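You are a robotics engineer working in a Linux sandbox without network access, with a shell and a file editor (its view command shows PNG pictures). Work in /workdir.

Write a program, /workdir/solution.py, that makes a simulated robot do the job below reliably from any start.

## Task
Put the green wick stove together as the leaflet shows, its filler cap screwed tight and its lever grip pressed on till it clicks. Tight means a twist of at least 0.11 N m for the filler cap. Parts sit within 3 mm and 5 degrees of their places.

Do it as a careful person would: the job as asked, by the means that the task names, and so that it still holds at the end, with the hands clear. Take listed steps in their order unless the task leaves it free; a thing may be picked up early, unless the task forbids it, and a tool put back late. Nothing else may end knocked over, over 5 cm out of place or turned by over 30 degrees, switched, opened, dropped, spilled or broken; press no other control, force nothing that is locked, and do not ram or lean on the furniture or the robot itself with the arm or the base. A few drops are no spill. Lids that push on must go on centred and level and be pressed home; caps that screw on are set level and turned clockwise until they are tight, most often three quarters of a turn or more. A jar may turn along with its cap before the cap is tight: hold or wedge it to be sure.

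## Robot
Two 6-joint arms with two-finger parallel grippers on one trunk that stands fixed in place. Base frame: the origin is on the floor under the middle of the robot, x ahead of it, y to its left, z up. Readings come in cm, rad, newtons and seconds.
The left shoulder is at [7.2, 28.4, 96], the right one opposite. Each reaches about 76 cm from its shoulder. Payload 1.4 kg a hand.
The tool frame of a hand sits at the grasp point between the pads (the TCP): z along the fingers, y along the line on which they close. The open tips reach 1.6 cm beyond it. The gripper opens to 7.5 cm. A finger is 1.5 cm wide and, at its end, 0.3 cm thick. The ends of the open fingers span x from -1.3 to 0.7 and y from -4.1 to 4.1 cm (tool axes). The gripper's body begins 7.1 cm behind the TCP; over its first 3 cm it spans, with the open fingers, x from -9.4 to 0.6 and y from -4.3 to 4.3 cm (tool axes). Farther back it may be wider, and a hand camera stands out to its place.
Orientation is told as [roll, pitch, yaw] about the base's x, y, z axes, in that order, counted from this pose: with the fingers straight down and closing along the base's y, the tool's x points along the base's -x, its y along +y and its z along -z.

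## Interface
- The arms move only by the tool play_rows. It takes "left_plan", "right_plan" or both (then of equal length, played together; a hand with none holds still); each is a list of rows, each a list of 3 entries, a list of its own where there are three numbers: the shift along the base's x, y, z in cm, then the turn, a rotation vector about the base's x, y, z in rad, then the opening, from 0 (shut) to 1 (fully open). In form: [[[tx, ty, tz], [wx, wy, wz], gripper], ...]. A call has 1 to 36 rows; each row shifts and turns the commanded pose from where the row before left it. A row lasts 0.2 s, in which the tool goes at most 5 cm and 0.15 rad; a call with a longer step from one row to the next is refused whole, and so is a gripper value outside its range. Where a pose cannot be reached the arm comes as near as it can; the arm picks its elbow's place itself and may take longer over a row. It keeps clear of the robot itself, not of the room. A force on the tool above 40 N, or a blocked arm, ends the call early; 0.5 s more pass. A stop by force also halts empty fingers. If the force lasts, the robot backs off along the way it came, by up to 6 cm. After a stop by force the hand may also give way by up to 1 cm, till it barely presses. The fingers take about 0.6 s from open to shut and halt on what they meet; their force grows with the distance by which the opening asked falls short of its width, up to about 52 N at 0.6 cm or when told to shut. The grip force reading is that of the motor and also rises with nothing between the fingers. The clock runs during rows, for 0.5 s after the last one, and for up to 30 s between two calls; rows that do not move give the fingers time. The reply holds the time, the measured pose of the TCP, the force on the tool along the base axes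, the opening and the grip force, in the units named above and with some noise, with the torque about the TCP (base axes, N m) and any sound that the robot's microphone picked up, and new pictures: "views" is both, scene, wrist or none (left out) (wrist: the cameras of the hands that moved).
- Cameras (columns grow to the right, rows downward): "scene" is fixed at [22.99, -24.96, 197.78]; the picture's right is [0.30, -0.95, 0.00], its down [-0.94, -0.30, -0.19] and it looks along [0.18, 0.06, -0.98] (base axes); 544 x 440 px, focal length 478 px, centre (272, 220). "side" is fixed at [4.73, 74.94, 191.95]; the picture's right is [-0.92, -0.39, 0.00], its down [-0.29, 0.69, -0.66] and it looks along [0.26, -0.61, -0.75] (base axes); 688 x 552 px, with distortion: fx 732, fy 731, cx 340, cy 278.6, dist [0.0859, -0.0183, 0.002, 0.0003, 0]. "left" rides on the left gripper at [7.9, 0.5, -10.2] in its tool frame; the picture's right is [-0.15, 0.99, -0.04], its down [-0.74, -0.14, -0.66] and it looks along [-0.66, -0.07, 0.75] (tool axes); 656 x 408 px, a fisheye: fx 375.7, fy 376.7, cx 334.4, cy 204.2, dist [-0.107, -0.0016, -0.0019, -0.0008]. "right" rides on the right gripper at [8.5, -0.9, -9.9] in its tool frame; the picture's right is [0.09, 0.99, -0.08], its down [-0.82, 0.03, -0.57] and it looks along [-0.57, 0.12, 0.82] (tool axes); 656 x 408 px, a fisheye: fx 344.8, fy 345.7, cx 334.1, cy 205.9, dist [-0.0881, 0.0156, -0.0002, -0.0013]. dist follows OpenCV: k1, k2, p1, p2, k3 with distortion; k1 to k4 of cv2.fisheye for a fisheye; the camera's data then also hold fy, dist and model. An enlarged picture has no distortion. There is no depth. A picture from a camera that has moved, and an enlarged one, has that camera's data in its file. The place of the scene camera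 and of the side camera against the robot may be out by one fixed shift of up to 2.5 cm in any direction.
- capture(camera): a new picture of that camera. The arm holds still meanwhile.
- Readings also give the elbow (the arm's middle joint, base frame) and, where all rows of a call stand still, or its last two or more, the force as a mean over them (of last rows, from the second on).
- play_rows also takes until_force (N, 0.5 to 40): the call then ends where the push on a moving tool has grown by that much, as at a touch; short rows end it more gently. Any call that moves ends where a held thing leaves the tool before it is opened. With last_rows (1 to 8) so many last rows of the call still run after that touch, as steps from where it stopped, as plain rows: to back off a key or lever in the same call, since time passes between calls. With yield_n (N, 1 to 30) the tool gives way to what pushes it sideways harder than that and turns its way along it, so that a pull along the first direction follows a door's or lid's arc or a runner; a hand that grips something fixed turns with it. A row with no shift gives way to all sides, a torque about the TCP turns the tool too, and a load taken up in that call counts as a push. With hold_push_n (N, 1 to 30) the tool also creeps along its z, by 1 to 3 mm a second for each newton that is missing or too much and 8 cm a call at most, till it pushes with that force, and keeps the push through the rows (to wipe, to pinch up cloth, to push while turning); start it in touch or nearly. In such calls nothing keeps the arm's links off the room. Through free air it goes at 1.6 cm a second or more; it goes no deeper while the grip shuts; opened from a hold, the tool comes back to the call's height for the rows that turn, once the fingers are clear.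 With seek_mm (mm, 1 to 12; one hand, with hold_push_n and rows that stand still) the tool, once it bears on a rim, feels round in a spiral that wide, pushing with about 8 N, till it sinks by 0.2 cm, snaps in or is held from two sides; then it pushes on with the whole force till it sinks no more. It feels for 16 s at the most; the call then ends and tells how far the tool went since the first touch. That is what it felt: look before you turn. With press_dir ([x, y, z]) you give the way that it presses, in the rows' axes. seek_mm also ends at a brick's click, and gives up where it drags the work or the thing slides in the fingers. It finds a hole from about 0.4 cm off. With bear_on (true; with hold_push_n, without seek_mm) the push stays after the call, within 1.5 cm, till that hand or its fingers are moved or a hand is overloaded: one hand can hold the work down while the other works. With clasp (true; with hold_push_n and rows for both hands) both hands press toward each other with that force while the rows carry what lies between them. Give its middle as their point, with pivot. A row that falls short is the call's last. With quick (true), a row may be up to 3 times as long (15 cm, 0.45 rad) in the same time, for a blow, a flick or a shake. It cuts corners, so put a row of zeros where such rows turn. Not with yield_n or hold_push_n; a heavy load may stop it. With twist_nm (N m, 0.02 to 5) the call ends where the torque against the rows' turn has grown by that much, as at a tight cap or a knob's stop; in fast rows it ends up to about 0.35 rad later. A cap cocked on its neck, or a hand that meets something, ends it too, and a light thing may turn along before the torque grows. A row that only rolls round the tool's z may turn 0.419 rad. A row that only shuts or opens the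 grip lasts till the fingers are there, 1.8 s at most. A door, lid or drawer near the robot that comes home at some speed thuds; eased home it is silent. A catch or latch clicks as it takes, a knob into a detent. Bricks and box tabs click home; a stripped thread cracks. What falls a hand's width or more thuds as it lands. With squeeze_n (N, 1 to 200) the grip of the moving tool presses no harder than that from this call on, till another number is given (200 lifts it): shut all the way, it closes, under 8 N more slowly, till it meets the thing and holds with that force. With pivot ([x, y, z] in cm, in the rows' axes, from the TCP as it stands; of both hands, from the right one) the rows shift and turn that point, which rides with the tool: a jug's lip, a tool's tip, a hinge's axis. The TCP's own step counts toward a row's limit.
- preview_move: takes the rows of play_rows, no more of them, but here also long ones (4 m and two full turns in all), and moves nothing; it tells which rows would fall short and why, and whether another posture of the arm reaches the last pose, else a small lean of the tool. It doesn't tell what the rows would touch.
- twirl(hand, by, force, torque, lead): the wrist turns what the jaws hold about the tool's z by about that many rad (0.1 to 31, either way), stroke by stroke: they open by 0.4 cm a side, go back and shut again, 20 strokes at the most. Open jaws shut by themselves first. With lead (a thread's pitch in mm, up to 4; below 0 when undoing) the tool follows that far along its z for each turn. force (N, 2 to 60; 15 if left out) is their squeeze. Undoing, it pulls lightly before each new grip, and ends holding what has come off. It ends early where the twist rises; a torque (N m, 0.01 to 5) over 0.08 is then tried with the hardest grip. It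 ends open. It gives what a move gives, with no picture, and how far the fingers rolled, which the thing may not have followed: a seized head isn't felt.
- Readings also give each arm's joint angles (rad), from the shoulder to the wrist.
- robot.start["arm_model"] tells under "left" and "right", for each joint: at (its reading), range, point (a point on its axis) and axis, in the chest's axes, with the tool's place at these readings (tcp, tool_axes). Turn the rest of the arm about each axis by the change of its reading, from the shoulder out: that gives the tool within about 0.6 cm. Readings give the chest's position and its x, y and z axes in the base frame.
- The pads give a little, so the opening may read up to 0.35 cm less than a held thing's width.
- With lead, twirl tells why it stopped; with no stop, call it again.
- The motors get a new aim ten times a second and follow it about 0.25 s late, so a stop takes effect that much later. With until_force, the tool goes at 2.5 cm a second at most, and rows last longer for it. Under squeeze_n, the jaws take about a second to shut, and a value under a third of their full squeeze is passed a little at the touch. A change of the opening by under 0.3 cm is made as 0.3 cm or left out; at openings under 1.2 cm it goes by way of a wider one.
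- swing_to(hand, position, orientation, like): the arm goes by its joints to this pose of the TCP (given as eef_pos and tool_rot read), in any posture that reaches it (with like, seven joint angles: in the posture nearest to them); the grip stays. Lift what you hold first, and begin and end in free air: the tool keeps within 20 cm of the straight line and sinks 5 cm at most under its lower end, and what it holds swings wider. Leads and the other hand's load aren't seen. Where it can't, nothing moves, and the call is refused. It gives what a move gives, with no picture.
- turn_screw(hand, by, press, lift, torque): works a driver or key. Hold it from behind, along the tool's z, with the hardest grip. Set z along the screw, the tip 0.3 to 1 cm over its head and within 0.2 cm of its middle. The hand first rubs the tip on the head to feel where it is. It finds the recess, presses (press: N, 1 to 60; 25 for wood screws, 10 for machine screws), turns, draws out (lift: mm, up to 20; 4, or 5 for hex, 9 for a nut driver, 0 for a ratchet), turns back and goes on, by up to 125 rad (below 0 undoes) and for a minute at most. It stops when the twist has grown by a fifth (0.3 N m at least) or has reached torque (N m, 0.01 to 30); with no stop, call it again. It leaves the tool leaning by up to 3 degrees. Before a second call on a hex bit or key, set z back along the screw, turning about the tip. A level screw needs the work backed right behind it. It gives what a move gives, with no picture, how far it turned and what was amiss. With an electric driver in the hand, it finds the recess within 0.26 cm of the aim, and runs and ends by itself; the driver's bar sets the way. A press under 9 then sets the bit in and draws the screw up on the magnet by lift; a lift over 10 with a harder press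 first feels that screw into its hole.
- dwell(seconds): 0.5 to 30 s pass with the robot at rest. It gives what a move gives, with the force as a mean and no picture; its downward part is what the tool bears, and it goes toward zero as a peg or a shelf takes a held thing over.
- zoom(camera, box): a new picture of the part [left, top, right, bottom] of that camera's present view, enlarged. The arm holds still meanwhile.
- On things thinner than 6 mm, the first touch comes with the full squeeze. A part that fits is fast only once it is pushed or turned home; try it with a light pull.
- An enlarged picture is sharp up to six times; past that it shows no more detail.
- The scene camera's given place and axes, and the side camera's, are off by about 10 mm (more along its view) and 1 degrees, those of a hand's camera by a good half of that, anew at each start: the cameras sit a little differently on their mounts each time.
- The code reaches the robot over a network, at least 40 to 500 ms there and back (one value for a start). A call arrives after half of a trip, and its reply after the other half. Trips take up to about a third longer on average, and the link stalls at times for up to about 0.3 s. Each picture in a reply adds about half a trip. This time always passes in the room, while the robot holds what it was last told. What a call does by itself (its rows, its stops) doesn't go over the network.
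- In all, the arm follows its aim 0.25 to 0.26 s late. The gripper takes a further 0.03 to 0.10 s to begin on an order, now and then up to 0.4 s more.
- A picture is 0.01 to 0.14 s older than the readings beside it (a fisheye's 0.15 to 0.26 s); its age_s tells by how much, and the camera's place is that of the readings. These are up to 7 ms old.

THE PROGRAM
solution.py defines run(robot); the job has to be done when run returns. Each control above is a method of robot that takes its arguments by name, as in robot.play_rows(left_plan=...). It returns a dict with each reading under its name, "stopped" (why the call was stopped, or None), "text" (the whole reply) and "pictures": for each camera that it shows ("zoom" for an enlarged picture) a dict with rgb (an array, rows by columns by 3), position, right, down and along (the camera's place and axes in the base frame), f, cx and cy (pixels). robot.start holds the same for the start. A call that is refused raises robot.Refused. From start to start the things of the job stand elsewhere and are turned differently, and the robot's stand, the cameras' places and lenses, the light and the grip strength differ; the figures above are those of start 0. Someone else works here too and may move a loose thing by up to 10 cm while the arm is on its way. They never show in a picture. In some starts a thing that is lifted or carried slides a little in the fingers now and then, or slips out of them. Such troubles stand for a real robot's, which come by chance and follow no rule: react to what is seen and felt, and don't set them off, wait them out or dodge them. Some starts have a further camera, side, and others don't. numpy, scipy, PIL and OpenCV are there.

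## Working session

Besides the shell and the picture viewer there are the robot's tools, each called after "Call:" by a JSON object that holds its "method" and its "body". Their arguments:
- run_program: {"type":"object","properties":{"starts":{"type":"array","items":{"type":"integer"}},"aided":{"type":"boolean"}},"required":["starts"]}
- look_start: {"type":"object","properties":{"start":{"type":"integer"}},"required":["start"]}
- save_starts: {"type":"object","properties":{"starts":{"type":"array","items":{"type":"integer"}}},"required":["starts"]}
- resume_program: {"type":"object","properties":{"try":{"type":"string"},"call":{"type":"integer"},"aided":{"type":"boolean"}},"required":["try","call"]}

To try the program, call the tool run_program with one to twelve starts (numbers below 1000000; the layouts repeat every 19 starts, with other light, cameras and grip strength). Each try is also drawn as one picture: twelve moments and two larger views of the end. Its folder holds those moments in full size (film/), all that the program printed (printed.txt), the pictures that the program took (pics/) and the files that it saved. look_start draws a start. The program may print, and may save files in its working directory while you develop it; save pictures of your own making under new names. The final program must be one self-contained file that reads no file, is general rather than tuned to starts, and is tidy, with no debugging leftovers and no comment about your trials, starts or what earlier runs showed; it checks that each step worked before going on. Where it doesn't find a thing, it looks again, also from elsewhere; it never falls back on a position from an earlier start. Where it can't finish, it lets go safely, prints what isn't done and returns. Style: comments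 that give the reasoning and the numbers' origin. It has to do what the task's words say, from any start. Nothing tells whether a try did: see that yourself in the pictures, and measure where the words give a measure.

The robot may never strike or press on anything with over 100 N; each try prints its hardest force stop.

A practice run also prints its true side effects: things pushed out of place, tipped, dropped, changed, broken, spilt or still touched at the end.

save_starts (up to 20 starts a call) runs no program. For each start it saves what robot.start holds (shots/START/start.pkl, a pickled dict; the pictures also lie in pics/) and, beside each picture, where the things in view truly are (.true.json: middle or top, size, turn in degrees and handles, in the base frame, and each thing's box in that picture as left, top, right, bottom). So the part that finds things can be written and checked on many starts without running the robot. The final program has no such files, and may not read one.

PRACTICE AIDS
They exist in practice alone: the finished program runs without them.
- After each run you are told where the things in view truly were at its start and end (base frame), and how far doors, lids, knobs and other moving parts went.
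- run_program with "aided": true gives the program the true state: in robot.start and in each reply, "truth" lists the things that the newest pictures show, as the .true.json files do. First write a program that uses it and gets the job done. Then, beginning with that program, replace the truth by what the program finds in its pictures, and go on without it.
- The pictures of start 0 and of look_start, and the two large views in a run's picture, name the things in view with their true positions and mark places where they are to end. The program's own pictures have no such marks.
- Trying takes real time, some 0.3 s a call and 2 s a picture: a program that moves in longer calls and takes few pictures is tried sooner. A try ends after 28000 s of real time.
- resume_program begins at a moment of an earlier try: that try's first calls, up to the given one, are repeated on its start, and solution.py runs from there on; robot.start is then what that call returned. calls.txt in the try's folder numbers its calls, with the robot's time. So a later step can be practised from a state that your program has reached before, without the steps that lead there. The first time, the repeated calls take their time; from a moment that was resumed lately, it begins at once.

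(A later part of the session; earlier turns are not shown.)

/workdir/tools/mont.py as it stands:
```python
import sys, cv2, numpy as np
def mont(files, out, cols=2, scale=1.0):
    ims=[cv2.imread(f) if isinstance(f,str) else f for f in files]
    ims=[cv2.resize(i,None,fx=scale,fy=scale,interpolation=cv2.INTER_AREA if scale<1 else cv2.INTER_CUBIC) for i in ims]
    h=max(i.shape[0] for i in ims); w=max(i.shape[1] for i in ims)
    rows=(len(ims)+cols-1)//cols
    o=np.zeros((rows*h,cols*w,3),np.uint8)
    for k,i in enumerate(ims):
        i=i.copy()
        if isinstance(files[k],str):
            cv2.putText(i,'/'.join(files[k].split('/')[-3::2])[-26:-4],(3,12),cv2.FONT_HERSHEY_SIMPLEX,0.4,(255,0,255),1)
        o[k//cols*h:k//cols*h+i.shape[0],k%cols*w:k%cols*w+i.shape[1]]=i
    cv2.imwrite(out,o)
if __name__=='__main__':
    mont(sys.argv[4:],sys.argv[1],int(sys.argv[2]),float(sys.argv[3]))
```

```bash
cd /workdir && cat src/k_survey.py src/j_route.py
```

```text
from j_route import *

# ---------------------------------------------------------------------------
# The first look round, and getting to know the robot's own errors
# ---------------------------------------------------------------------------

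ANYWHERE = spread([2.5, 2.5, 0.01], [0.001, 0.001, 0.15])
IN_RACK = spread([0.08, 0.08, 0.05], [0.02, 0.02, 0])  # the holes are wider than the rods
SWEEP = [(47.0, y) for y in range(-74, 80, 25)]  # pictures round these cover the work area
SURE = 0.62  # the merit that true finds pass in a close-up


def panorama(world, name):
    """All that a fixed camera sees, three times as sharp: nine enlarged pictures joined."""
    third = np.array(world.robot.start["pictures"][name]["rgb"].shape[1::-1]) / 3
    tiles = [world.zoom(name, [*third * tile, *third * tile + third]) for tile in np.ndindex(3, 3)]
    f = np.median([tile.f for tile in tiles])
    low = f * np.min([-(tile.centre + 0.5) / tile.f for tile in tiles], 0)
    high = f * np.max([(tile.size - tile.centre - 0.5) / tile.f for tile in tiles], 0)
    width, height = np.round(high - low).astype(int)
    rgb = np.zeros((height, width, 3), np.uint8)
    for tile in tiles:
        placing = np.c_[np.eye(2) * f / tile.f, -low - 0.5 - tile.centre * f / tile.f]
        cv2.warpAffine(np.ascontiguousarray(tile.rgb), placing, (width, height), rgb,
                       borderMode=cv2.BORDER_TRANSPARENT)
    return View(name, dict(rgb=rgb, f=f, cx=-low[0], cy=-low[1]), tiles[0].T)


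def spot(world, view, part, ways):
    """Search a view for a part and check the best finds in a close-up: merit and pose."""
    area = WORK_AREA + [35 * (part.name == "leaflet"), 0]
    checked = [(0.0, T) for T in (np.eye(4), *part.refuted)]
    for merit, T in Hunt(world, view, part, area).finds(ways):
        thing, enough = part.placed(T), len(checked) > len(part.refuted) + 3
        if merit < max([0.45] + [best - 0.25 for best, _ in checked]) or enough:
            break
        if all(norm(thing.middle - part.placed(old).middle) > 2 for _, old in checked):
            close = world.close_up(view.name, extent(thing), 0.03) or view
            checked.append(Hunt(world, close, part, area).finds(ways, around(thing.middle, 1.6))[0])
    return max(checked, key=lambda found: found[0])


def find(world, view, part, ways):
    """Where on the table a view shows a part with all that stands on it; else None."""
    last, riders = part.T, world.on(part.frame)
    shapes = guises(part, riders)
    world.parts = [other for other in world.parts if other not in riders]
    for part.shape in shapes:
        merit, T = spot(world, view, part, ways)
        if merit >= SURE:
            break
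    part.shape = SHAPES[part.name]
    world.parts += riders
    part.frame.put(world.table, last, NO_SLACK)
    return T if merit >= SURE else None


def sweep(world, places=SWEEP):
    """Views of the table from the hands' cameras, for what the fixed ones don't show."""
    for arm in world.arms:
        for target in np.insert(places, 2, world.level, 1):
            if abs(target[1] - arm.linkage.foot[1, 3]) < 45:
                poses = varied(arm, viewpoints(world, arm, target, 6)[0], 2)
                for _ in tour(world, arm, poses, 5):
                    yield world.close_up(arm.side, target + circle(24, 8))
        park(world, arm)


def check_cameras(world, tank):
    """Tie the fixed cameras to the tank, and do without a side camera that doesn't show it."""
    for name in world.fixed:
        view = world.close_up(name, extent(tank), 0.06)
        if not world.sight(view, tank, need=0.7) and name == "side":
            del world.cameras[name]


def calibrate(world, arm, tank):
    """The hands are read some degrees off. Views of the tank from many postures tell by what."""
    poses = varied(arm, viewpoints(world, arm, tank.middle, 7)[0], 9)
    for turn, _ in enumerate(tour(world, arm, poses, 6)):
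        view = world.close_up(arm.side, extent(tank), 0.12 if turn < 2 else 0.03)
        # The filter's first steps are too long for its linear model: trust them less.
        world.belief.fade(arm.play, 0, arm.PLAY * max(1, 4 - turn) ** 2)
        world.sight(view, tank, need=0.7)
        world.belief.fade(arm.play, 0, arm.PLAY)
    park(world, arm)


def fill(world, rack, cameras):
    """Stand a rod in each hole. The three that look the most like posts are taken for them."""
    holes, leads = rack.at(RACK_HOLES[rack.name]), []
    views = [world.close_up(name, np.r_[holes, holes + 15 * UP]) for name in cameras]
    for hole in holes:
        leads.append(0.0)
        for view, name in itertools.product(filter(None, views), RODS):
            thing = Thing(name, SHAPES[name], pose(hole), world.scale)
            outline = Outline(view, thing, world.scenery())
            if len(outline) > 8:
                leads[-1] += np.mean(outline.search(5)[1]) * (1 if name == "post" else -1)
    for hole, lead in zip(holes, leads):
        rod = world.add("wick", rack.frame, pose(hole), IN_RACK)
        rod.known, rod.like_post = True, lead
    for rank, rod in enumerate(sorted(world.named(*RODS), key=lambda rod: -rod.like_post)):
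        rod.name = "post" if rank < len(SOCKETS) else "wick"
        rod.shape = SHAPES[rod.name]


def search(world, views, needed):
    """Go through views for the missing parts, resting in their usual way, till these are seen."""
    for view in filter(None, views):
        for part in list(world.missing):
            T = find(world, view, part, rests(part.name)[:1])
            if T is None:
                continue
            part.frame.put(world.table, T, ANYWHERE)
            if part.name != "leaflet":
                world.look({part: NO_SLACK}, cameras=[view.name])
            admit(world, part, sorted({view.name, *world.fixed}))
            if part is world.tank:
                check_cameras(world, part)
        if all(part.known for part in needed):
            return


def admit(world, part, cameras):
    world.missing.remove(part)
    world.parts.append(part)
    if part.name in RACK_HOLES and not part.known:
        fill(world, part, cameras)
    part.known = True


def vacancies(world, part):
    """The seats and the holes in racks that are free for a part: their bases, and poses on these."""
    places = [(world.tank, seat) for seat in seats(part.name, part.scale) if part.name in SEAT_DEPTH]
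    for rack in world.named(*RACK_HOLES) if part.name in RODS else ():
        places += [(rack, hole) for hole in pose(np.array(RACK_HOLES[rack.name]) * part.scale)]
    rivals = [other for other in world.named(part.name, *RODS) if other is not part]
    return [(base, local) for base, local in places
            if all(norm((base.T @ local - other.T)[:3, 3]) > 1.5 for other in rivals)]


def lookouts(world, place):
    """Views to search for what was last at that place, the cheapest first."""
    for name in 2 * world.fixed:
        for arm in world.arms:
            park(world, arm)
        yield panorama(world, name)
    yield from sweep(world, [place[:2]])
    yield from sweep(world)


def leads(world, part):
    """Where a missing part may be, as frames and poses. It may have fallen over, and if it was
    last over a hole or a seat, it may have dropped into that."""
    for base, local in vacancies(world, part):
        if norm((base.T @ local - part.T)[:2, 3]) < 1.4:
            yield base.frame, respun(part.name, base.T @ local, part.T)
    for view in filter(None, lookouts(world, part.middle)):
        T = find(world, view, part, rests(part.name))
        if T is not None:
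            yield world.table, T


def play(part):
    """How far off a part may come to rest when it is let go. A wick's tube leaves it little."""
    guided = part.name == "wick" and part.frame.parent is not part.world.table
    return IN_RACK if guided else spread([0.4, 0.4, 0.3], 0.05)


def examine(world, part, base, T):
    """Whether a missing part is at T, as all cameras see it, those of the hands from near by."""
    last = part.T
    part.frame.put(base, T, ON_TABLE if base is world.table else IN_RACK)
    top = np.r_[part.middle[:2], extent(part)[:, 2].max() + 0.5]
    for arm in world.arms:
        with contextlib.suppress(Trouble):
            watch(world, arm, top, [world.other(arm).T])
    if world.look({part: play(part)})[0]:
        return True
    part.refuted.append(T)
    part.frame.put(world.table, last, NO_SLACK)
    return False


def retrieve(world):
    for part in list(world.missing):
        if any(examine(world, part, *lead) for lead in leads(world, part)):
            admit(world, part, list(world.cameras))
        part.refuted = []
    if world.tank in world.missing:
        raise Trouble("the tank is nowhere to be seen")


def survey(world):
    for arm in world.arms:
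        park(world, arm)
    names = ["tank", "ring", "stand", "shield", "wide sleeve", "leaflet", "narrow sleeve",
             "long rack", "short rack", "spreader", "grip", "cap"]  # the plainest to see first
    world.missing = [Part(world, name, world.table, np.eye(4), ANYWHERE) for name in names]
    needed = [part for part in world.missing if part.name != "leaflet"]  # that is just in the way
    world.tank = needed[0]
    search(world, (panorama(world, name) for name in ("scene", "side") if name in world.fixed), needed)
    if not world.tank.known:
        search(world, sweep(world), [world.tank])
    if not world.tank.known:
        raise Trouble("the tank is nowhere to be seen")
    for arm in world.arms:
        calibrate(world, arm, world.tank)
    world.missing = [part for part in needed if not part.known]
    retrieve(world)
    world.top = ConvexHull(extent(*world.parts)[:, :2]).equations


def displaced(world, parts, cameras):
    """Those parts that aren't where they were: a glance at all, a close look at doubtful ones."""
    parts = [part for part in parts if part.name != "leaflet"]
    views = [world.close_up(name, extent(*parts)) for name in cameras if parts]
    for part in parts:
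        fits = (world.match(view, part, NO_SLACK) for view in filter(None, views))
        if any(fit and fit.support < 0.55 for fit in fits) and world.look({part: NUDGED}) == [False]:
            yield part


def take_stock(world):
    """Someone may have moved a thing: see if all is in its place, and look round for what isn't."""
    strays = list(displaced(world, world.on(world.table), ["scene"]))
    for part in strays:
        world.mislay(part)
    if strays or world.mishaps:
        retrieve(world)
from i_hunt import *

# ---------------------------------------------------------------------------
# Moving an arm through free air
# ---------------------------------------------------------------------------

LEEWAY = 0.08  # rad kept from joint limits: the command lies up to that far from the reading
BERTH = 2.5  # cm kept from all things on the way, about thrice the arm's lag across its path
SHYNESS = 2.6  # cm between the arms at which the robot halts them by itself


def load_balls(arm):
    """The hand and what it holds."""
    balls = hand_balls(round(arm.gap, 1))
    if arm.held:
        skin = apply(inv(arm.T), arm.held.at(arm.held.shape.skin(2.0)))
        balls = np.r_[balls, np.insert(skin, 3, 0.0, 1)]
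    return balls


def obstacles(world, arm):
    """All things, the other arm, and a wide berth round where a missing thing was last."""
    other = world.other(arm)
    astray = [Balls(np.array([[*part.middle[:2], world.level]]), np.array([part.radius + 6]))
              for part in world.missing if part.known]
    centres, radii = other.balls(other.q, hand_balls(round(other.gap, 1)))
    return [*world.things(arm.held), *astray, Balls(centres, radii + SHYNESS)]


def rooms(world, arm, q, enough, things, balls):
    """The free space between the arm at readings q and each of the things, and the table."""
    centres, radii = arm.balls(q, balls)
    return np.stack([clearance([thing], centres, radii, enough) for thing in things]
                    + [np.minimum(np.min(centres[..., 2] - radii, -1) - world.level, enough)], -1)


def room(world, arm, q, enough, things=None):
    return rooms(world, arm, q, enough, things or obstacles(world, arm), load_balls(arm)).min(-1)


def route(world, arm, goal, berth):
    """Readings to go through: the shortest way along a random road map, checked lazily."""
    things, balls, random = obstacles(world, arm), load_balls(arm), world.random
    ends = np.array([arm.q, goal])
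    tight = rooms(world, arm, ends, berth, things, balls)

    def roomy(q):
        """Near the ends, and straight above them, the way may pass a thing as closely as they."""
        tips = (apply(arm.as_read(angles), (0, 0, 4)) * [1, 1, 0.15] for angles in (q, ends))
        need = np.min(tight - 0.25 + 0.12 * cdist(*tips)[..., None], 1)
        return np.all(rooms(world, arm, q, berth, things, balls) >= np.minimum(need, berth), 1)

    along = np.clip(random.uniform(-0.3, 1.3, (300, 1)), 0, 1)
    aside = random.normal([0, 0, 7, 0, 0, 0], [7, 7, 6, 0.1, 0.1, 0.25], (300, 6))
    tools = nudge(arm.as_read(arm.q + along * (goal - arm.q)),
                  aside * random.uniform(0.2, 1.8, (300, 1)))
    above = shifted(arm.as_read(ends)[:, None], np.arange(3, 28, 3)[:, None] * UP)
    nodes = arm.linkage.inverse(inv(arm.linkage.foot) @ np.r_[above.reshape(-1, 4, 4), tools])
    nodes = np.clip(nodes, *(arm.linkage.limits + [1.5 * LEEWAY, -1.5 * LEEWAY]).T)
    nodes = np.r_[ends, nodes[roomy(nodes)]]
    marks = apply(arm.as_read(nodes), [(0, 0, 4), (10, 0, -12), (-9, 0, -8)]).reshape(-1, 9)
    lengths = cdist(marks, marks) / np.sqrt(3) + 2  # each corner costs 2 cm

    @functools.lru_cache(None)
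    def clear(a, b):
        way = np.linspace(nodes[a], nodes[b], int(lengths[a, b] / 0.7) + 3)
        return roomy(way[3::6]).all() and roomy(way).all()

    for _ in range(900):
        before = dijkstra(lengths, indices=1, return_predecessors=True)[1]
        if before[0] < 0:
            break
        way = [0]
        while way[-1] != 1:
            way.append(before[way[-1]])
        blocked = next((leg for leg in zip(way, way[1:]) if not clear(*leg)), None)
        if blocked is None:
            return nodes[way[1:]]
        lengths[blocked] = lengths[blocked[::-1]] = np.inf
        lengths[list(blocked)] += 1  # where one way is blocked, the next ones tend to be
    if berth > 1.5:
        return route(world, arm, goal, berth / 2)
    raise Trouble(f"the {arm.side} arm has no free way")


def travel(world, arm, T, berth=BERTH):
    arm.follow(route(world, arm, arm.joints(T), berth), 3.0 if arm.held else 4.0)
    arm.droop = arm.lead


def tour(world, arm, poses, berth):
    """Halt at each of these poses, but for those that the arm doesn't get to."""
    for T in poses:
        with contextlib.suppress(Trouble):
            travel(world, arm, T, berth)
            yield T


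def back_off(world, arm):
    """Straight up, until the hand and what it holds are clear of everything."""
    poses = shifted(arm.T, np.arange(14)[:, None] * UP)
    poses = poses[np.minimum.accumulate(arm.leeway(poses)) >= min(arm.leeway(arm.T), 0.02) - 0.01]
    arm.slide(poses[room(world, arm, arm.joints(poses), 1.5).argmax()])


def aimed(arm, place, target):
    """Tool poses at these places whose camera looks at the target, between the fingers."""
    mount, yaw, tilt = arm.camera.local, bearing(target - place), 0.0
    for _ in range(6):
        camera = pose(place, hand_axes(yaw, tilt + 0 * yaw)) @ mount
        tilt = tilt + 1.2 * (np.arcsin(unit(target - camera[..., :3, 3])[..., 2])
                             - np.arcsin(camera[..., 2, 2]))
    return pose(place, hand_axes(yaw, tilt))


def park(world, arm):
    """Out to the side and a little back, where the arm hides nothing of the table."""
    angle = arm.outward * 1.85
    T = arm.linkage.foot @ pose(polar(26, angle, 7), hand_axes(angle, 0.35))
    if norm(between(arm.T, T)[:3]) > 5:
        next(tour(world, arm, [T] * 3, BERTH), None)


def viewpoints(world, arm, target, berth, things=None):
    """Tool poses that have the target well in view, with the free space round each."""
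    random, foot, count = world.random, arm.linkage.foot[:3, 3], 2500
    places = foot * [1, 1, 0] + polar(random.uniform(18, 58, count),
                                      bearing(target - foot) + random.uniform(-1.2, 1.2, count),
                                      world.level + random.uniform(15, 36, count))
    poses = nudge(aimed(arm, places, target), random.normal(0, [0, 0, 0, 0.2, 0.2, 0.35], (count, 6)))
    poses = np.r_[[arm.T], poses[places[:, 0] > 10]]  # what is behind the robot isn't known
    x, y, z = apply(inv(poses @ arm.camera.local), target).T
    poses = poses[(np.abs(x) < 0.6 * z) & (np.abs(y / z + 0.15) < 0.25) & (z > 24)]
    poses = poses[arm.leeway(poses) > 0.15][:400]
    free = room(world, arm, arm.joints(poses), berth + 3, things)
    return poses[free > berth], free[free > berth]


def varied(arm, poses, count):
    """So many of the poses, as different from each other as can be, from the outside in."""
    q, chosen = arm.joints(poses) * [2, 2, 1, 1, 1, 0.7], []
    for _ in range(min(count, len(poses))):
        chosen.append(cdist(q, np.r_[[q.mean(0)], q[chosen]]).min(1).argmax())
    return poses[sorted(chosen, key=lambda index: -arm.outward * q[index, 0])]


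def watch(world, arm, target, busy, load=(0, 0, 0, 0)):
    """Keep out of the way of the other arm, which is to take a load (a ball on its tool) through
    the poses `busy`. Have the camera on the target from its side, as its own sees no depth."""
    worker = world.other(arm)
    stops = worker.joints(np.array(busy))
    way = np.concatenate([np.linspace(a, b, 5) for a, b in zip(stops, np.roll(stops, 1, 0))])
    centres, radii = worker.balls(way, np.array([(0, 0, -9, 10.0), (0, 0, 1, 5.0), load]))
    swept = Balls(centres.reshape(-1, 3), np.tile(radii + SHYNESS, len(way)))
    things = obstacles(world, arm) + [swept]
    poses, free = viewpoints(world, arm, target, 3.5, things)
    if not len(poses):
        return park(world, arm)
    rays = (poses @ arm.camera.local)[:, :3, 3] - target
    hand = Thing("hand", hand_shape(2.0), busy[-1])
    in_sight = cast(world.things(worker.held) + [hand], target, rays)[0] > 1
    merit = (in_sight + np.minimum(np.abs(unit(rays) @ busy[-1][:3, 1]), 0.7) + 0.05 * free
             - 0.004 * norm(rays) + 0.2 * (norm(between(arm.T, poses)) < 1e-6))
    if norm(between(arm.T, poses[merit.argmax()])) > 1e-6:
        travel(world, arm, poses[merit.argmax()])
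```

```bash
cd /workdir && cat src/f_parts.py dev/harness.py dev/t_plan.py tools/dev.py; ls dev tools
```

```text
from e_kin import *

# ---------------------------------------------------------------------------
# The stove's parts and what else stands about. The sizes were measured in close-up pictures and
# hold for a tank 24 cm across; one common scale for them all is found at each start. Every
# origin is the middle of the underside, and the tank's x points along its lever.
# ---------------------------------------------------------------------------

TUBES = circle(3.8, 8, 1.2, 22.5 * DEG)  # where the wicks' feet end up
SOCKETS = circle(9.5, 3, 5.5, 30 * DEG)  # and the posts'
NECK, PIN = np.array([0, 9.6, 8.8]), np.array([14.2, 0, 8.2])  # their tops
PLATE = 9.42  # the floor of the burner plate
HOLE_DEPTH = 3.9
RACK_HOLES = {
    "long rack": [(x, y, 0.6) for x in (-5.4, -1.8, 1.8, 5.4) for y in (-2.0, 2.0)],
    "short rack": [(x, 0, 0.6) for x in (-4.5, 0, 4.5)],
}


def rod(radius, length, colour):
    return Shape(lathe([(0, 0), (radius - 0.16, 0), (radius, 0.3), (radius, length - 0.3),
                        (radius - 0.16, length), (0, length)], colour))


def sleeve(inner, outer, height, colour, rim):
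    return Shape(lathe([(inner, 0), (outer, 0), (outer, height), (inner, height), (inner, 0)],
                       colour, colours={2: rim}, blind=(0, 4)))


def fin(angle):
    side = [(7.0, 0), (10.4, 0), (10.4, 2.75), (4.0, 2.75), (4.0, 2.0)]
    return block([about(2, angle) @ [r, y, z] for r, z in side for y in (-0.28, 0.28)], BLACK)


def leaflet():
    """A card that leans back by 30 degrees, with the three darkest of its pictures."""
    lean = about(1, 30 * DEG)
    pictures = [circle(size, 12)[:, ::-1] * [1, 1, squat] + [0, y, z] for y, z, size, squat in
                ((14.8, 21.3, 3.9, 0.74), (-5.0, 4.2, 2.9, 1.15), (-15.2, 4.4, 3.4, 1.0))]
    card = np.array(list(itertools.product([0], (-20.8, 20.8), (0, 29.4))))
    return Shape(block(np.r_[card, card + [0.1, 0, 0]] @ lean.T, PAPER),
                 *[block(np.r_[p, p - [0.02, 0, 0]] @ lean.T, GREEN) for p in pictures])


SHAPES = {
    "tank": Shape(
        lathe([(11.935, 0), (11.935, 4.72), (11.29, 5.49), (0, 5.49)], GREEN, blind=(0,)),
        lathe([(0, 9.0), (6.69, 9.0), (6.69, 10.2), (6.43, 10.2), (6.43, PLATE), (0, PLATE)],
              IRON, colours={1: BLACK, 3: BLACK}),
        lathe([(0.955, 5.49), (0.955, 8.8), (0.79, 8.8), (0, 8.8)], BRASS, NECK, {2: IRON}),
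        lathe([(0.35, 6.8), (0.35, 8.0), (0.25, 8.2), (0, 8.2)], STEEL, PIN, blind=(1,)),
        box((3, 15.2), (-0.85, 0.85), (6.5, 6.8), STEEL),
        *[lathe([(0.75, PLATE), (0.75, 10.2), (0.6, 10.2), (0.6, 9.43), (0, 9.43)], IRON, at,
                {1: STEEL, 3: BLACK}, blind=(3,)) for at in TUBES],
        *[lathe([(0.75, 5.49), (0.75, 9.0)], IRON, at, blind=(0, 1)) for at in TUBES],
        *[lathe([(1.04, 5.49), (1.04, 8.5), (0.78, 8.5), (0.78, 5.5), (0, 5.5)], GREEN, at,
                {1: PALE_GREEN, 3: BLACK}, blind=(3,)) for at in SOCKETS]),
    "grip": Shape(lathe([(0, 0.01), (0.49, 0.01), (0.79, 0), (1.09, 2.4), (0.79, 2.8), (0, 2.8)],
                        RED, colours={0: BLACK})),
    "cap": Shape(lathe([(0, 0), (1.61, 0), (1.61, 1.97), (0, 1.97)], BRASS)),
    "wick": rod(0.45, 11.0, COTTON),
    "narrow sleeve": sleeve(2.7, 2.84, 8.0, TIN, COTTON),
    "spreader": Shape(lathe([(0, 0.8), (3.1, 0.8), (3.1, 1.04), (0.7, 1.24), (0.7, 2.64),
                             (0.5, 2.87), (0, 2.87)], IRON, colours={3: BLACK}),
                      lathe([(0, 0), (2.4, 0), (2.4, 0.8)], IRON, blind=(2,))),
    "wide sleeve": sleeve(4.78, 4.93, 9.0, TIN, COTTON),
    "shield": sleeve(5.95, 6.1, 10.0, GREEN, PALE_GREEN),
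    "post": rod(0.59, 14.5, BLACK),
    "ring": Shape(lathe([(6.38, 1.55), (11.02, 1.55), (11.02, 2.9), (10.76, 2.9), (10.76, 1.8),
                         (6.38, 1.8), (6.38, 1.55)], GREEN, colours={2: PALE_GREEN}, blind=(6,)),
                  *[lathe([(0.59, 1.8), (0, 1.9)], STEEL, at) for at in SOCKETS],
                  *[lathe([(0, 0), (1.0, 0), (1.0, 1.55)], STEEL, at, blind=(2,))
                    for at in SOCKETS]),
    "stand": Shape(lathe([(7.0, 0), (8.1, 0), (8.1, 0.6), (7.0, 0.6), (7.0, 0)], BLACK,
                         blind=(4,)), *[fin((45 + 90 * k) * DEG) for k in range(4)]),
    "long rack": Shape(box((-7.25, 7.25), (-3.75, 3.75), (0, 4.5), OAK)),
    "short rack": Shape(box((-6.75, 6.75), (-3.0, 3.0), (0, 4.5), OAK)),
    "leaflet": leaflet(),
}
# How often a shape repeats in a full turn about its z; the others are round.
SYMMETRY = {"tank": 1, "leaflet": 1, "long rack": 2, "short rack": 2, "ring": 3, "stand": 4}
RODS, FASTENED = ("wick", "post"), ("grip", "cap")
ROLLERS = (*RODS, "grip", "cap", "narrow sleeve", "wide sleeve", "shield")  # can lie on their side
# How far a part rises from its seat till it is free of it.
SEAT_DEPTH = {"grip": 1.3, "cap": 1.03, "wick": 9.0, "narrow sleeve": 2.8, "spreader": 0.8,
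              "wide sleeve": 10.1, "shield": 10.1, "post": 3.0, "ring": 1.55, "stand": 1.1}


def seats(name, scale):
    """Where parts of that name belong, in the tank's frame."""
    ring = SOCKETS[0, 2] + 14.5 - SEAT_DEPTH["ring"]
    heights = {"spreader": PLATE + 8.0 - SEAT_DEPTH["spreader"], "ring": ring, "stand": ring + 1.8}
    places = {"grip": [PIN - SEAT_DEPTH["grip"] * UP], "cap": [NECK - SEAT_DEPTH["cap"] * UP],
              "wick": TUBES, "post": SOCKETS}
    return pose(np.array(places.get(name, [heights.get(name, PLATE) * UP])) * scale)


def respun(name, T, like):
    """The pose T of a part, turned within its symmetry so as to be nearest to another pose."""
    spin = yaw_of(inv(T) @ like)
    if name in SYMMETRY:
        spin -= wrap(spin, 2 * np.pi / SYMMETRY[name])
    return T @ upright((0, 0, 0), spin)
"""Dev wrapper: logs calls and sightings of the program in src/ without touching it."""
import sys,time,pickle,os,json,glob,importlib,traceback,re
sys.path[:0]=['/workdir/src','/workdir/tools','/workdir/dev']
import numpy as np, cv2
np.set_printoptions(precision=2,suppress=True,linewidth=220)
S=dict(n=0,f=None,k=0,truth={},t=0,t0=time.time())
def log(*a):
    if S['f'] is None: S['f']=open('log.txt','w',buffering=1)
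    print('%d'%S['n'],*a,file=S['f'])
class Spy:
    def __init__(s,robot): s.r=robot; s.start=robot.start; s.Refused=robot.Refused
    def __getattr__(s,k):
        if k.startswith('__') or k=='r': raise AttributeError(k)
        def f(**kw):
            try: r=getattr(s.r,k)(**kw)
            except s.Refused as e: S['n']+=1; log('REFUSED',k,e); raise
            S['n']+=1; S['t']=r.get('time_s',S['t'])
            if r.get('truth'): S['truth']=r['truth']
            extra=[l for l in r['text'].split('\n') if l.strip() and not re.match(r'(time_s|left_|right_|chest |left joints|right joints|stops so far)',l)] if 'time_s' in r else []
            if extra or r.get('stopped'): log('TEXT',k,r.get('stopped'),' | '.join(extra)[:400])
            if 'out of reach' in r['text']: log('  AT',*[(r[a+'_eef_pos'],r[a+'_tool_rot'],r[a+'_joint angles'] if a+'_joint angles' in r else '') for a in('left','right')],[v[:14] for v in kw.values()] if 0 else '')
            return r
        return f
def draw(v,ols):
    im=v.rgb[:,:,::-1].copy()
    for o in ols:
        if not len(o): continue
        px=v.project(o.thing.at(o.own)); ok=o.search(2.)[1]>.33
        for p,k in zip(px,ok): cv2.circle(im,tuple(np.round(p*8).astype(int)),7,(255,255,0) if k else (255,0,255),-1,cv2.LINE_AA,3)
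    return im[::-1,::-1] if v.name in('left','right') else im
def patch(M):
    W=M.World; sight,match,settle=W.sight,W.match,M.Arm.settle
    def match2(s,*a,**k): S['fit']=match(s,*a,**k); return S['fit']
    def sight2(s,view,part,*a,**k):
        S['fit']=None; L0=part.frame.local; g0=part.frame.guess; C=view and s.cameras[view.name].T
        r=sight(s,view,part,*a,**k); f=S['fit']; S['k']+=1
        if f and f.count:
            log(' see#%d'%S['k'],view.name,part.name,r,'sup %.2f n%d sh%.2f'%(f.support,f.count,f.outline.share),'step',f.step[:3],f.step[3:6]/M.DEG,'sw %.3f'%f.step[7],'LOOSE' if part.frame.guess is not g0 else '')
            T=view.T; view.T=C; cv2.imwrite('s%04d.jpg'%S['k'],draw(view,[f.outline]),[1,80]); view.T=T
        else: log(' see',view and view.name,part.name,r)
        return r
    locate=W.locate
    def locate2(s,views,part,slack):
        k=S['k']; T=part.T; r=locate(s,views,part,slack)
        if S['k']-k>len(views): e=M.between(T,part.T); log('  VOTE',part.name,r,e[:3],e[3:]/M.DEG,[round(float(s.margin(v,part)+.6),2) for v in views])
        return r
    W.locate=locate2
    def settle2(s,*a,**k):
        n=S['n']; r=settle(s,*a,**k); log(' settle',s.side,'%.3f'%r,'calls',S['n']-n,'F',s.force,'strain',s.strain[:3]); return r
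    W.match,W.sight,M.Arm.settle=match2,sight2,settle2
def save(world,tag):
    r=world.robot; world.robot=None; pickle.dump((world,r.start,S['n']+S.get('base',0)),open(f'ck_{tag}.pkl','wb')); world.robot=r
    log('CHECKPOINT',tag,'sim',S['t'],'real',round(time.time()-S['t0']))
def restore(robot,path):
    world,start,S['base']=pickle.load(open(path,'rb')); robot.start=start; world.robot=robot
    import f_parts
    for p in world.parts: p.shape=f_parts.SHAPES[p.name]
    world.top=f_parts.ConvexHull(np.concatenate([p.at(p.shape.extent)[:,:2] for p in world.parts])).equations if not hasattr(world,'top') else world.top
    for a in world.arms: a.__dict__.pop('strain',0); a.__dict__.setdefault('droop',np.zeros(6)); a.__dict__.setdefault('command',a.as_read(a.q))
    D=world.__dict__
    for k,v in dict(random=np.random.default_rng(0),missing=[],sounds=[],mishaps=0).items(): D.setdefault(k,v)
    if 'tank' not in D: world.tank=world.named('tank')[0]
    for p in world.parts: p.__dict__.setdefault('known',True); p.__dict__.setdefault('refuted',[])
    for a in world.arms: a.__dict__.setdefault('width',a.gap+.1); a.linkage.limits[2,0]=a.linkage.crook+0.2
    return world
def report(world):
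    for p in world.parts: log('  ',p.name,p.middle,'yaw %.0f'%np.degrees(np.arctan2(p.T[1,0],p.T[0,0])))
    b=world.belief; log('scale %.4f level %.2f'%(world.scale,world.level))
    for a in world.arms: log(a.side,'zeros',b.x[a.zeros]*57.3,'sd',np.sqrt(np.diag(b.P)[a.zeros])*57.3,'cam',b.x[a.camera.slot][:3],'sd',np.sqrt(np.diag(b.P)[a.camera.slot][:3]))

def patch2(M):
    """log the job's steps and keep a checkpoint before each move"""
    import k_survey,m_handle,l_plan,j_route
    carry,inspect,get_clear,spot,survey,advance=M.carry,M.inspect,M.get_clear,k_survey.spot,M.survey,M.advance
    def advance2(w,name): save(w,str(S['n']+S.get('base',0))); advance(w,name)
    def carry2(w,m):
        log('=====',m.part.name,m.arm.side,'q %.2f'%m.value,'pinch',m.index[1],'tilt',round(M.TILTS[m.index[2]]/M.DEG),m.part.T[:3,3],m.target.T[:3,3],'SEAT' if m.target.is_seat else 'stop','cpu',round(time.process_time())); carry(w,m)
    def inspect2(w,p):
        e=M.between(M.respun(p.name,p.seat,p.frame.local),p.frame.local); log('RESULT',p.name,'%.2f'%M.misfit(p,w.tank.T@p.seat),e[:3],e[3:]/M.DEG); inspect(w,p)
    def get_clear2(w):
        if sys.exc_info()[0]: log('TROUBLE',sys.exc_info()[1],'@',' '.join('%s:%d'%(f.name,f.lineno) for f in traceback.extract_tb(sys.exc_info()[2])[3:]),'gaps',[a.gap for a in w.arms]); save(w,'t%d'%(S['n']+S.get('base',0)))
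        get_clear(w)
    ex=k_survey.examine
    def ex2(w,p,b,T): r=ex(w,p,b,T); log('EXAMINE',p.name,r,T[:3,3]); return r
    k_survey.examine=ex2
    def spot2(w,v,p,*a): r=spot(w,v,p,*a); log('SPOT',v.name,p.name,'%.2f'%r[0],r[1][:3,3],'up %.1f'%r[1][2,2]); return r
    def survey2(w): survey(w); report(w); log('rods',sorted(round(float(p.like_post),2) for p in w.named('wick','post'))); save(w,'survey')
    M.carry,M.inspect,M.get_clear,k_survey.spot,M.survey,M.advance=carry2,inspect2,get_clear2,spot2,survey2,advance2
    D=M.Delivery; check,sink,bear,hold=D.check,D.sink,M.Arm.bear,m_handle.take_hold
    def check2(s): r=check(s); log('  check %.2f h %.2f gap %.2f'%(r,s.height,s.arm.gap)); return r
    def sink2(s,*a): r=sink(s,*a); log('  sink',r if r else 'BLOCKED','h %.2f'%s.height,s.arm.force); return r
    def bear2(s,T,F,p,**k): bear(s,T,F,p,**k); log('  bear %.0f z %.2f'%(F[2],s.T[2,3]),s.force,'Mz',s.moment[2])
    def hold2(a,p,*k): hold(a,p,*k); log('  hold',p.name,a.gap)
    D.check,D.sink,M.Arm.bear,m_handle.take_hold=check2,sink2,bear2,hold2
def full(robot,ck=None,steps=None,before=None):
    import n_job as M
    patch(M); patch2(M); robot=Spy(robot)
    if steps: M.STEPS=steps
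    if ck:
        w=restore(robot,'/workdir/runs/'+ck); M.World=lambda r: w; M.survey=before or (lambda w: None)
    try: M.run(robot)
    except Exception: log('CRASH',traceback.format_exc()); print('CRASH')
    log('END sim',S['t'],'real',round(time.time()-S['t0']),'cpu',round(time.process_time()))
def old_view(w,run,call):
    """the zoom picture of that call as a View, with its arm put where it was"""
    from PIL import Image; import n_job as M
    z=[int(l.split()[0]) for l in open(run+'/calls.txt') if l.split()[-1]=='zoom']
    fs=sorted(glob.glob(run+'/pics/*_zoom.png'),key=lambda f:int(os.path.basename(f).split('_')[0])); f=fs[z.index(call)-len(z)]
    d=json.load(open(f[:-3]+'json')); d['rgb']=np.array(Image.open(f).convert('RGB')); C=M.camera_pose(d)
    def cost(n):
        c=w.cameras[n]
        return M.norm(C[:3,3]-(c.T if c.parent is None else c.parent.foot.T)[:3,3])
    name=min(w.cameras,key=cost)
    for l in open(run+'/log.txt'):
        p=l.split()
        if p[0]==str(call) and p[1].startswith('see'): name=p[2]; break
    c=w.cameras[name]
    if c.parent is not None:
        a=c.parent; a.q=a.linkage.inverse(M.inv(a.linkage.foot)@C@M.inv(c.guess)); a.links=a.q+a.linkage.sag(a.q)
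    return M.View(name,d,c.T)
from harness import *
from n_job import *
class R: pass
for d in sys.argv[1:]:
    w=restore(R(),d+'/ck_survey.pkl'); tank=w.tank; out=[]; t0=time.time()
    for name in STEPS:
      while open_seats(w,name):
        s=name[:4]+':'
        for hop in range(5):
            free=open_seats(w,name)
            todo=sorted([p for p in w.named(name) if p.seat is None],key=lambda p:p.T[0,3])
            try: m=next_move(w,todo,free[0])
            except Trouble: s+='FAIL(%.2f,%.2f)'%(present_place(w,todo[0]).serves.max(),Place(w,todo[0],tank.frame,free[0]).serves.max()); todo[0].frame.put(tank.frame,tank.T@free[0],NO_SLACK); todo[0].seat=free[0]; break
            s+=('' if m.part.name==name else '['+m.part.name+']')+'%s%.0f%s/%.2f>'%(m.arm.side[0],TILTS[m.index[2]]/DEG,'D'*int(m.target.drop),m.value)
            m.part.frame.put(m.target.base,m.target.T,NO_SLACK)
            if m.target.base is tank.frame: m.part.seat=m.target.local; break
        out.append(s[:-1])
    print(d[-8:],'%ds'%(time.time()-t0),' '.join(out).replace('wick:','').replace('post:',''),flush=True)
import sys
open('/workdir/solution.py','w').write('''import sys,os; sys.path.insert(0,'/workdir/dev')
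from harness import *
def run(robot):
    full(robot,*%s.get(int(os.getcwd().split('start')[-1]),()))
'''%(sys.argv[1] if len(sys.argv)>1 else '{}'))
dev:
__pycache__
fake.py
harness.py
mock.py
t1.py
t2.py
t_cap.py
t_hunt.py
t_plan.py
t_post.py
t_prof.py
t_rack.py
t_reach.py
t_tank.py
x1.py

tools:
build.py
dev.py
ed.py
ev.sh
mont.py
sum.sh
```

```bash
cd /workdir && cat tools/ev.sh tools/sum.sh tools/ed.py; cat dev/mock.py; grep -n "SPOT\|^[0-9]*    \|scale\|TROUBLE" runs/033_start66/log.txt | head -50; cat runs/033_start66/printed.txt | head -20; ls runs/033_start66 | grep -v "^s0" | head -30
```

```text
#!/bin/bash
# usage: tools/ev.sh run from to [pattern]
awk -v a=$2 -v b=$3 '$1>=a && $1<=b' runs/$1/log.txt | grep -E "${4:-=====|TROUBLE|RESULT|SPOT|EXAM|VOTE|hold|BLOCK|TEXT}" | sed 's/@.*gaps/gaps/; s/  */ /g; s/\[ /[/g; s/ cpu.*//' | cut -c1-150
#!/bin/bash
# usage: tools/sum.sh runs/028_*   : troubles and results
for d in "$@"; do echo "## $d $(grep -E ' END ' $d/log.txt | cut -d' ' -f3-)"; grep -E "TROUBLE|CRASH|TEXT" $d/log.txt | sed 's/carry2:[0-9]* //; s/[a-z_]*2:[0-9]* //g' | uniq -f1 | cut -c1-250; grep RESULT $d/log.txt | sed 's/ sleeve//' | awk '{printf "%s%s ", substr($3,1,2), $4} END {print ""}'; done
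def sub(f,a,b,n=1):
    s=open(f).read(); assert a in s,(f,a); open(f,'w').write(s.replace(a,b) if n==0 else s.replace(a,b,n))
def cut(f,a,b,new):
    """replace from the start of a up to (not including) b; b None = end of file"""
    s=open(f).read(); i=s.index(a); j=len(s) if b is None else s.index(b,i+1); open(f,'w').write(s[:i]+new+s[j:])
"""Offline smoke test: perfect robot, no pictures. python dev/mock.py runs/X [runs/Y ...]"""
from harness import *
import harness, n_job as M
from n_job import *
class Mock:
    class Refused(Exception): pass
    def bind(s,w): s.w=w; s.T={a.side:a.as_read(a.q) for a in w.arms}; s.gap={a.side:a.gap for a in w.arms}; s.rows=0; s.path=[]; s.n=0; s.low=0
    def reply(s):
        r=dict(stopped=None,text='heard: snap')
        for k,T in s.T.items(): r.update({k+'_eef_pos':T[:3,3],k+'_tool_rot':Rotation.from_matrix(T[:3,:3]@FINGERS_DOWN.T).as_euler('xyz'),k+'_finger_gap':s.gap[k],k+'_ft_force':[0,0,0],k+'_moment':[0,0,.4*(s.n>45)]})
        return r
    def dwell(s,**k): return s.reply()
    def play_rows(s,**k):
        for a in s.w.arms:
            rows=k.get(a.side+'_plan',[]); assert len(rows)<=36
            for d,r,g in rows:
                assert norm(d)<=5 and norm(r)<=.15 and 0<=g<=1,(d,r,g); s.T[a.side]=nudge(s.T[a.side],np.r_[d,r]); s.rows+=1; s.path.append((a.side,s.T[a.side]))
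            if rows:
                s.gap[a.side]=g*7.5
                if g==0:
                    s.gap[a.side]=a.width-.1
        return s.reply()
def setup(path):
    r=Mock(); w=restore(r,path); r.bind(w)
    for a in w.arms: a.command=a.as_read(a.q); a.droop=np.zeros(6)
    return r,w
World.close_up=lambda s,*a,**k:None
World.match=lambda s,*a,**k:None
World.look=lambda s,slacks,*a,**k:[True]*len(slacks)
def bear(s,T,F,p,**k): s.world.robot.n+=1; s.follow(s.joints(shifted(T,-.02*UP)),3.)
Arm.bear=bear
OUT=[]; carry0=M.carry
def carry2(w,m):
    w.robot.part=m.part; OUT.append('%s:%s%s%s/%.2f'%(m.part.name[:3],m.arm.side[0],'' if m.target.is_seat else '>','D'*int(m.target.drop),m.value)); carry0(w,m)
M.carry=carry2
def go(r,w):
    M.World=lambda r:w; M.survey=lambda w:None; OUT.clear(); M.print=lambda *a:OUT.append('!'+a[0]+'!') if 'put together' not in a[0] and '!'+a[0]+'!' not in OUT[-1:] else None; t0=time.time(); M.run(r)
    return '%ds %drows '%(time.time()-t0,r.rows)+' '.join(o for o in OUT if o[0]=='!' or '>' in o or float(o[-4:])<.6)
if __name__=='__main__':
    for d in sys.argv[1:]:
        if os.path.exists(d+'/ck_survey.pkl'): print(d[-2:],go(*setup(d+'/ck_survey.pkl')),flush=True)
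1:14 SPOT scene tank 0.97 [62.   -8.72 74.  ] up 1.0
5:18 SPOT scene ring 0.90 [ 66.58 -51.62  73.75] up 1.0
7:20 SPOT scene stand 0.97 [54.91 19.24 73.75] up 1.0
9:22 SPOT scene shield 0.87 [ 70.38 -27.76  73.75] up 1.0
11:24 SPOT scene wide sleeve 0.91 [ 44.14 -32.35  73.75] up 1.0
13:26 SPOT scene leaflet 0.91 [90.1  16.36 73.76] up 1.0
14:27 SPOT scene narrow sleeve 0.88 [55.87 38.82 73.76] up 1.0
16:29 SPOT scene long rack 0.76 [38.65 14.92 73.75] up 1.0
18:33 SPOT scene short rack 0.85 [ 48.67 -46.95  73.75] up 1.0
20:37 SPOT scene spreader 0.95 [ 55.01 -34.03  73.75] up 1.0
22:39 SPOT scene grip 0.90 [73.49 -7.73 74.5 ] up 0.1
24:41 SPOT scene cap 0.95 [40.81 31.85 73.75] up 1.0
44:80    tank [60.03 -7.61 78.42] yaw 83
45:80    ring [ 67.23 -51.28  75.  ] yaw 93
46:80    stand [55.08 19.02 74.93] yaw 84
47:80    shield [ 70.81 -27.63  78.33] yaw -6
48:80    wide sleeve [ 44.78 -32.42  77.86] yaw -1
49:80    leaflet [97.41 15.28 86.35] yaw -8
50:80    narrow sleeve [55.74 38.32 77.39] yaw -7
51:80    long rack [38.95 14.5  75.75] yaw 93
52:80    wick [41.09  9.5  79.36] yaw 1
53:80    wick [37.32  9.31 79.36] yaw 1
54:80    wick [40.92 12.89 79.36] yaw 1
55:80    post [37.15 12.71 81.  ] yaw 1
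56:80    wick [40.75 16.29 79.36] yaw 1
57:80    post [36.98 16.1  81.  ] yaw 1
58:80    wick [40.58 19.68 79.36] yaw 1
59:80    wick [36.81 19.49 79.36] yaw 1
60:80    short rack [ 49.41 -46.86  75.75] yaw 64
61:80    wick [ 47.58 -50.7   79.36] yaw 1
62:80    wick [ 49.41 -46.86  79.36] yaw 1
63:80    post [ 51.24 -43.03  81.  ] yaw 1
64:80    spreader [ 55.61 -33.98  74.99] yaw 0
65:80    grip [74.13 -8.94 74.55] yaw -75
66:80    cap [40.82 31.1  74.57] yaw 0
67:80 scale 0.9366 level 73.64
73:81 TROUBLE no hand can get the grip to a place @ next_move:236 best_move:217 gaps [7.49, 7.49]
76:86 TROUBLE no hand can get the grip to a place @ next_move:236 best_move:217 gaps [7.49, 7.49]
79:91 TROUBLE no hand can get the grip to a place @ next_move:236 best_move:217 gaps [7.49, 7.49]
82:96 TROUBLE no hand can get the grip to a place @ next_move:236 best_move:217 gaps [7.49, 7.49]
85:101 TROUBLE no hand can get the grip to a place @ next_move:236 best_move:217 gaps [7.49, 7.49]
88:106 TROUBLE no hand can get the grip to a place @ next_move:236 best_move:217 gaps [7.49, 7.49]
91:111 TROUBLE no hand can get the grip to a place @ next_move:236 best_move:217 gaps [7.49, 7.49]
94:116 TROUBLE no hand can get the grip to a place @ next_move:236 best_move:217 gaps [7.49, 7.49]
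grip: no hand can get the grip to a place
grip: no hand can get the grip to a place
grip: no hand can get the grip to a place
grip: no hand can get the grip to a place
grip: no hand can get the grip to a place
grip: no hand can get the grip to a place
grip: no hand can get the grip to a place
grip: no hand can get the grip to a place
Stopped: the grip can't be put in. Not done: grip, cap, wick, narrow sleeve, spreader, wide sleeve, shield, post, ring, stand.
calls.txt
ck_100.pkl
ck_105.pkl
ck_110.pkl
ck_115.pkl
ck_80.pkl
ck_85.pkl
ck_90.pkl
ck_95.pkl
ck_survey.pkl
ck_t101.pkl
ck_t106.pkl
ck_t111.pkl
ck_t116.pkl
ck_t81.pkl
ck_t86.pkl
ck_t91.pkl
ck_t96.pkl
film
film.png
log.txt
pics
printed.txt
solution.py
```

```bash
cd /workdir && sed -n 22,23p runs/033_start66/log.txt; ls runs/033_start66/film; ls runs/033_start66/pics | head -5; python tools/mont.py /tmp/m.png 2 1.0 runs/033_start66/s0013.jpg runs/033_start66/film/$(ls runs/033_start66/film | tail -1)
```

```text
39 SPOT scene grip 0.90 [73.49 -7.73 74.5 ] up 0.1
40  see#12 scene grip True sup 0.90 n61 sh0.66 step [0.08 0.02 0.  ] [0.01 0.   0.03] sw 0.005 
00_0s.png
01_10s.png
02_68s.png
03_85s.png
04_106s.png
05_129s.png
06_157s.png
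07_178s.png
08_211s.png
09_240s.png
10_289s.png
11_315s.png
000_left.json
000_left.png
000_right.json
000_right.png
000_scene.json
```

View /tmp/m.png

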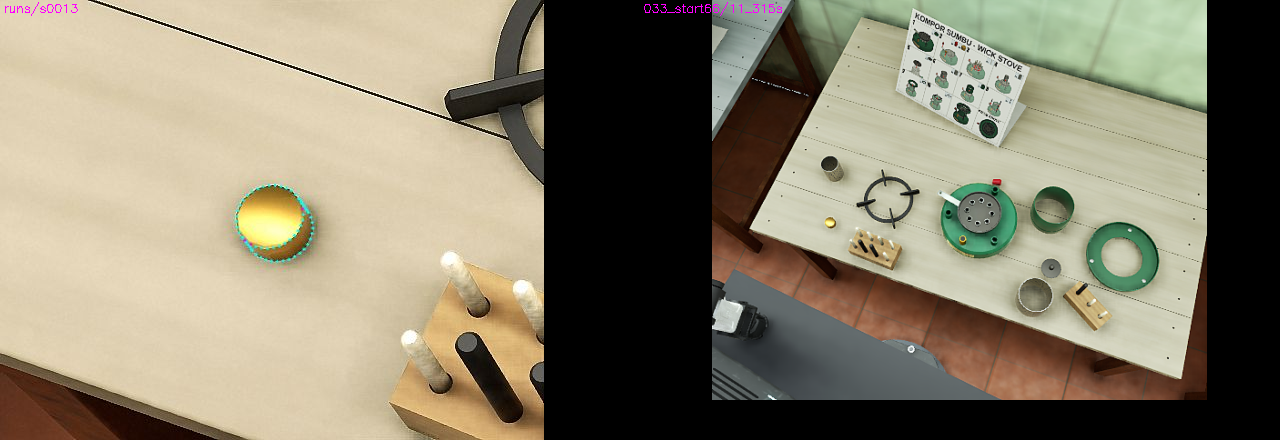

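```bash
cd /workdir && for d in runs/0{28,29,31,33}_*; do n=${d##*start}; echo "$n L$((n%19)) $(grep -E '^[0-9]+    (tank|grip|cap) ' $d/log.txt | head -3 | awk '{$1=""; printf "%s", $0}')"; done | sort -t L -k2 -n; python tools/mont.py /tmp/m.png 2 1.0 runs/033_start66/pics/000_scene.png runs/033_start66/film/00_0s.png
```

```text
57 L0  tank [ 49.22 -11.29 79.48] yaw 100 grip [ 46.83 -29.29 75.6 ] yaw 90 cap [ 28.5 -24.19 75.61] yaw -1
58 L1  tank [ 41.75 -10.84 78.57] yaw 88 grip [ 38.99 -33.67 74.54] yaw -106 cap [ 22.28 -24.39 74.57] yaw -0
59 L2  grip [ 21.66 -34.94 75.74] yaw 164 cap [ 22.06 -27.88 75.76] yaw -1 tank [ 45.59 -19.21 79.87] yaw -19
60 L3  tank [ 45.94 -14.17 79.17] yaw 104 grip [ 26.54 -12.87 75.17] yaw 40 cap [27.78 18.91 75.2 ] yaw -0
61 L4  tank [60.36 -8.05 78.74] yaw 97 grip [38.55 -4.98 74.86] yaw -10 cap [ 39.63 -23.83 74.88] yaw 0
62 L5  tank [53.55 10.36 78.54] yaw 94 grip [34.97 13.11 74.44] yaw -178 cap [36.2 21.43 74.47] yaw 0
63 L6  tank [60.61 -8.6 78.38] yaw 100 grip [ 39.42 -33.41 74.3 ] yaw -126 cap [44.58 -8.03 74.34] yaw -0
45 L7  tank [ 52.11 -18.86 78.38] yaw 76 grip [33.68 20.57 74.39] yaw 36 cap [ 31.75 -19.13 74.42] yaw 0
64 L7  tank [ 52.28 -19.11 78.29] yaw 76 grip [33.79 20.49 74.28] yaw 36 cap [ 31.8 -19.36 74.31] yaw -0
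46 L8  tank [ 43.93 -25.86 78.69] yaw 87 grip [ 29.15 -25.41 74.86] yaw -13 cap [30.81 17.73 74.88] yaw 0
65 L8  tank [ 44.7 -26.42 78.76] yaw 87 grip [ 29.89 -25.99 74.92] yaw -12 cap [31.52 17.21 74.94] yaw 0
47 L9 
66 L9  tank [60.03 -7.61 78.42] yaw 83 grip [74.13 -8.94 74.55] yaw -75 cap [40.82 31.1 74.57] yaw 0
48 L10  tank [ 40.38 -10.28 79.13] yaw 80 grip [ 26.72 -20.73 75.04] yaw 8 cap [22.81 24.02 75.07] yaw 0
67 L10  tank [ 40.8 -11.11 79.01] yaw 80 grip [ 27.11 -21.58 74.9 ] yaw 8 cap [23.24 23.27 74.94] yaw -0
49 L11  tank [ 51.51 -10.49 78.58] yaw 97 grip [35.73 16.19 74.7 ] yaw 141 cap [30.73 23.69 74.73] yaw 0
68 L11  tank [ 50.6 -10.6 78.52] yaw 97 grip [34.94 16.21 74.63] yaw 141 cap [29.97 23.74 74.65] yaw 0
50 L12  tank [ 46.91 -13.43 79.08] yaw 74 grip [ 20.02 -34.34 75.24] yaw 70 cap [24.82 27.43 75.26] yaw 0
69 L12  tank [ 48.22 -13.73 79.28] yaw 74 grip [ 21.32 -34.74 75.44] yaw 70 cap [25.99 27.14 75.45] yaw 0
51 L13  tank [40.48 -5.12 79.16] yaw 90 grip [21.49 34.74 75.11] yaw -112 cap [25.3 3.23 75.14] yaw 0
70 L13  tank [42.02 -4.54 79.18] yaw 90 grip [22.85 35.32 75.12] yaw -112 cap [26.79 3.77 75.15] yaw 0
52 L14  tank [ 49.08 -25.12 79.17] yaw 68 grip [ 33.21 -17.52 75.12] yaw -132 cap [34.44 15.66 75.14] yaw 0
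71 L14  tank [ 48.79 -25.95 79.01] yaw 68 grip [ 32.96 -18.31 74.95] yaw -132 cap [34.26 14.89 74.98] yaw -0
53 L15  tank [ 43.74 -20.64 79.56] yaw 93 grip [ 38.24 -52.41 75.43] yaw -5 cap [ 23.75 -24.3 75.46] yaw 1
72 L15  tank [ 42.96 -20.34 79.61] yaw 93 grip [ 37.48 -52.09 75.49] yaw -5 cap [ 22.95 -24.07 75.52] yaw -1
54 L16  tank [46.37 13.44 79.6 ] yaw 90 grip [29.94 22.74 75.46] yaw 167 cap [33.41 -6.17 75.49] yaw -0
73 L16  tank [46.67 12.68 79.43] yaw 90 grip [30.31 22.11 75.3 ] yaw 167 cap [33.58 -6.79 75.33] yaw 0
55 L17  tank [ 47.89 -11.35 78.72] yaw 169 grip [ 29.02 -13.06 74.88] yaw 21 cap [43.82 37.32 74.89] yaw 0
74 L17  tank [ 48.61 -12.75 78.67] yaw 168 grip [ 29.78 -14.31 74.83] yaw 21 cap [44.98 35.88 74.85] yaw 0
56 L18  tank [ 46.61 -22.56 79.76] yaw 90 grip [24.87 4.31 75.73] yaw -42 cap [ 30.8 -27.04 75.75] yaw -0
```

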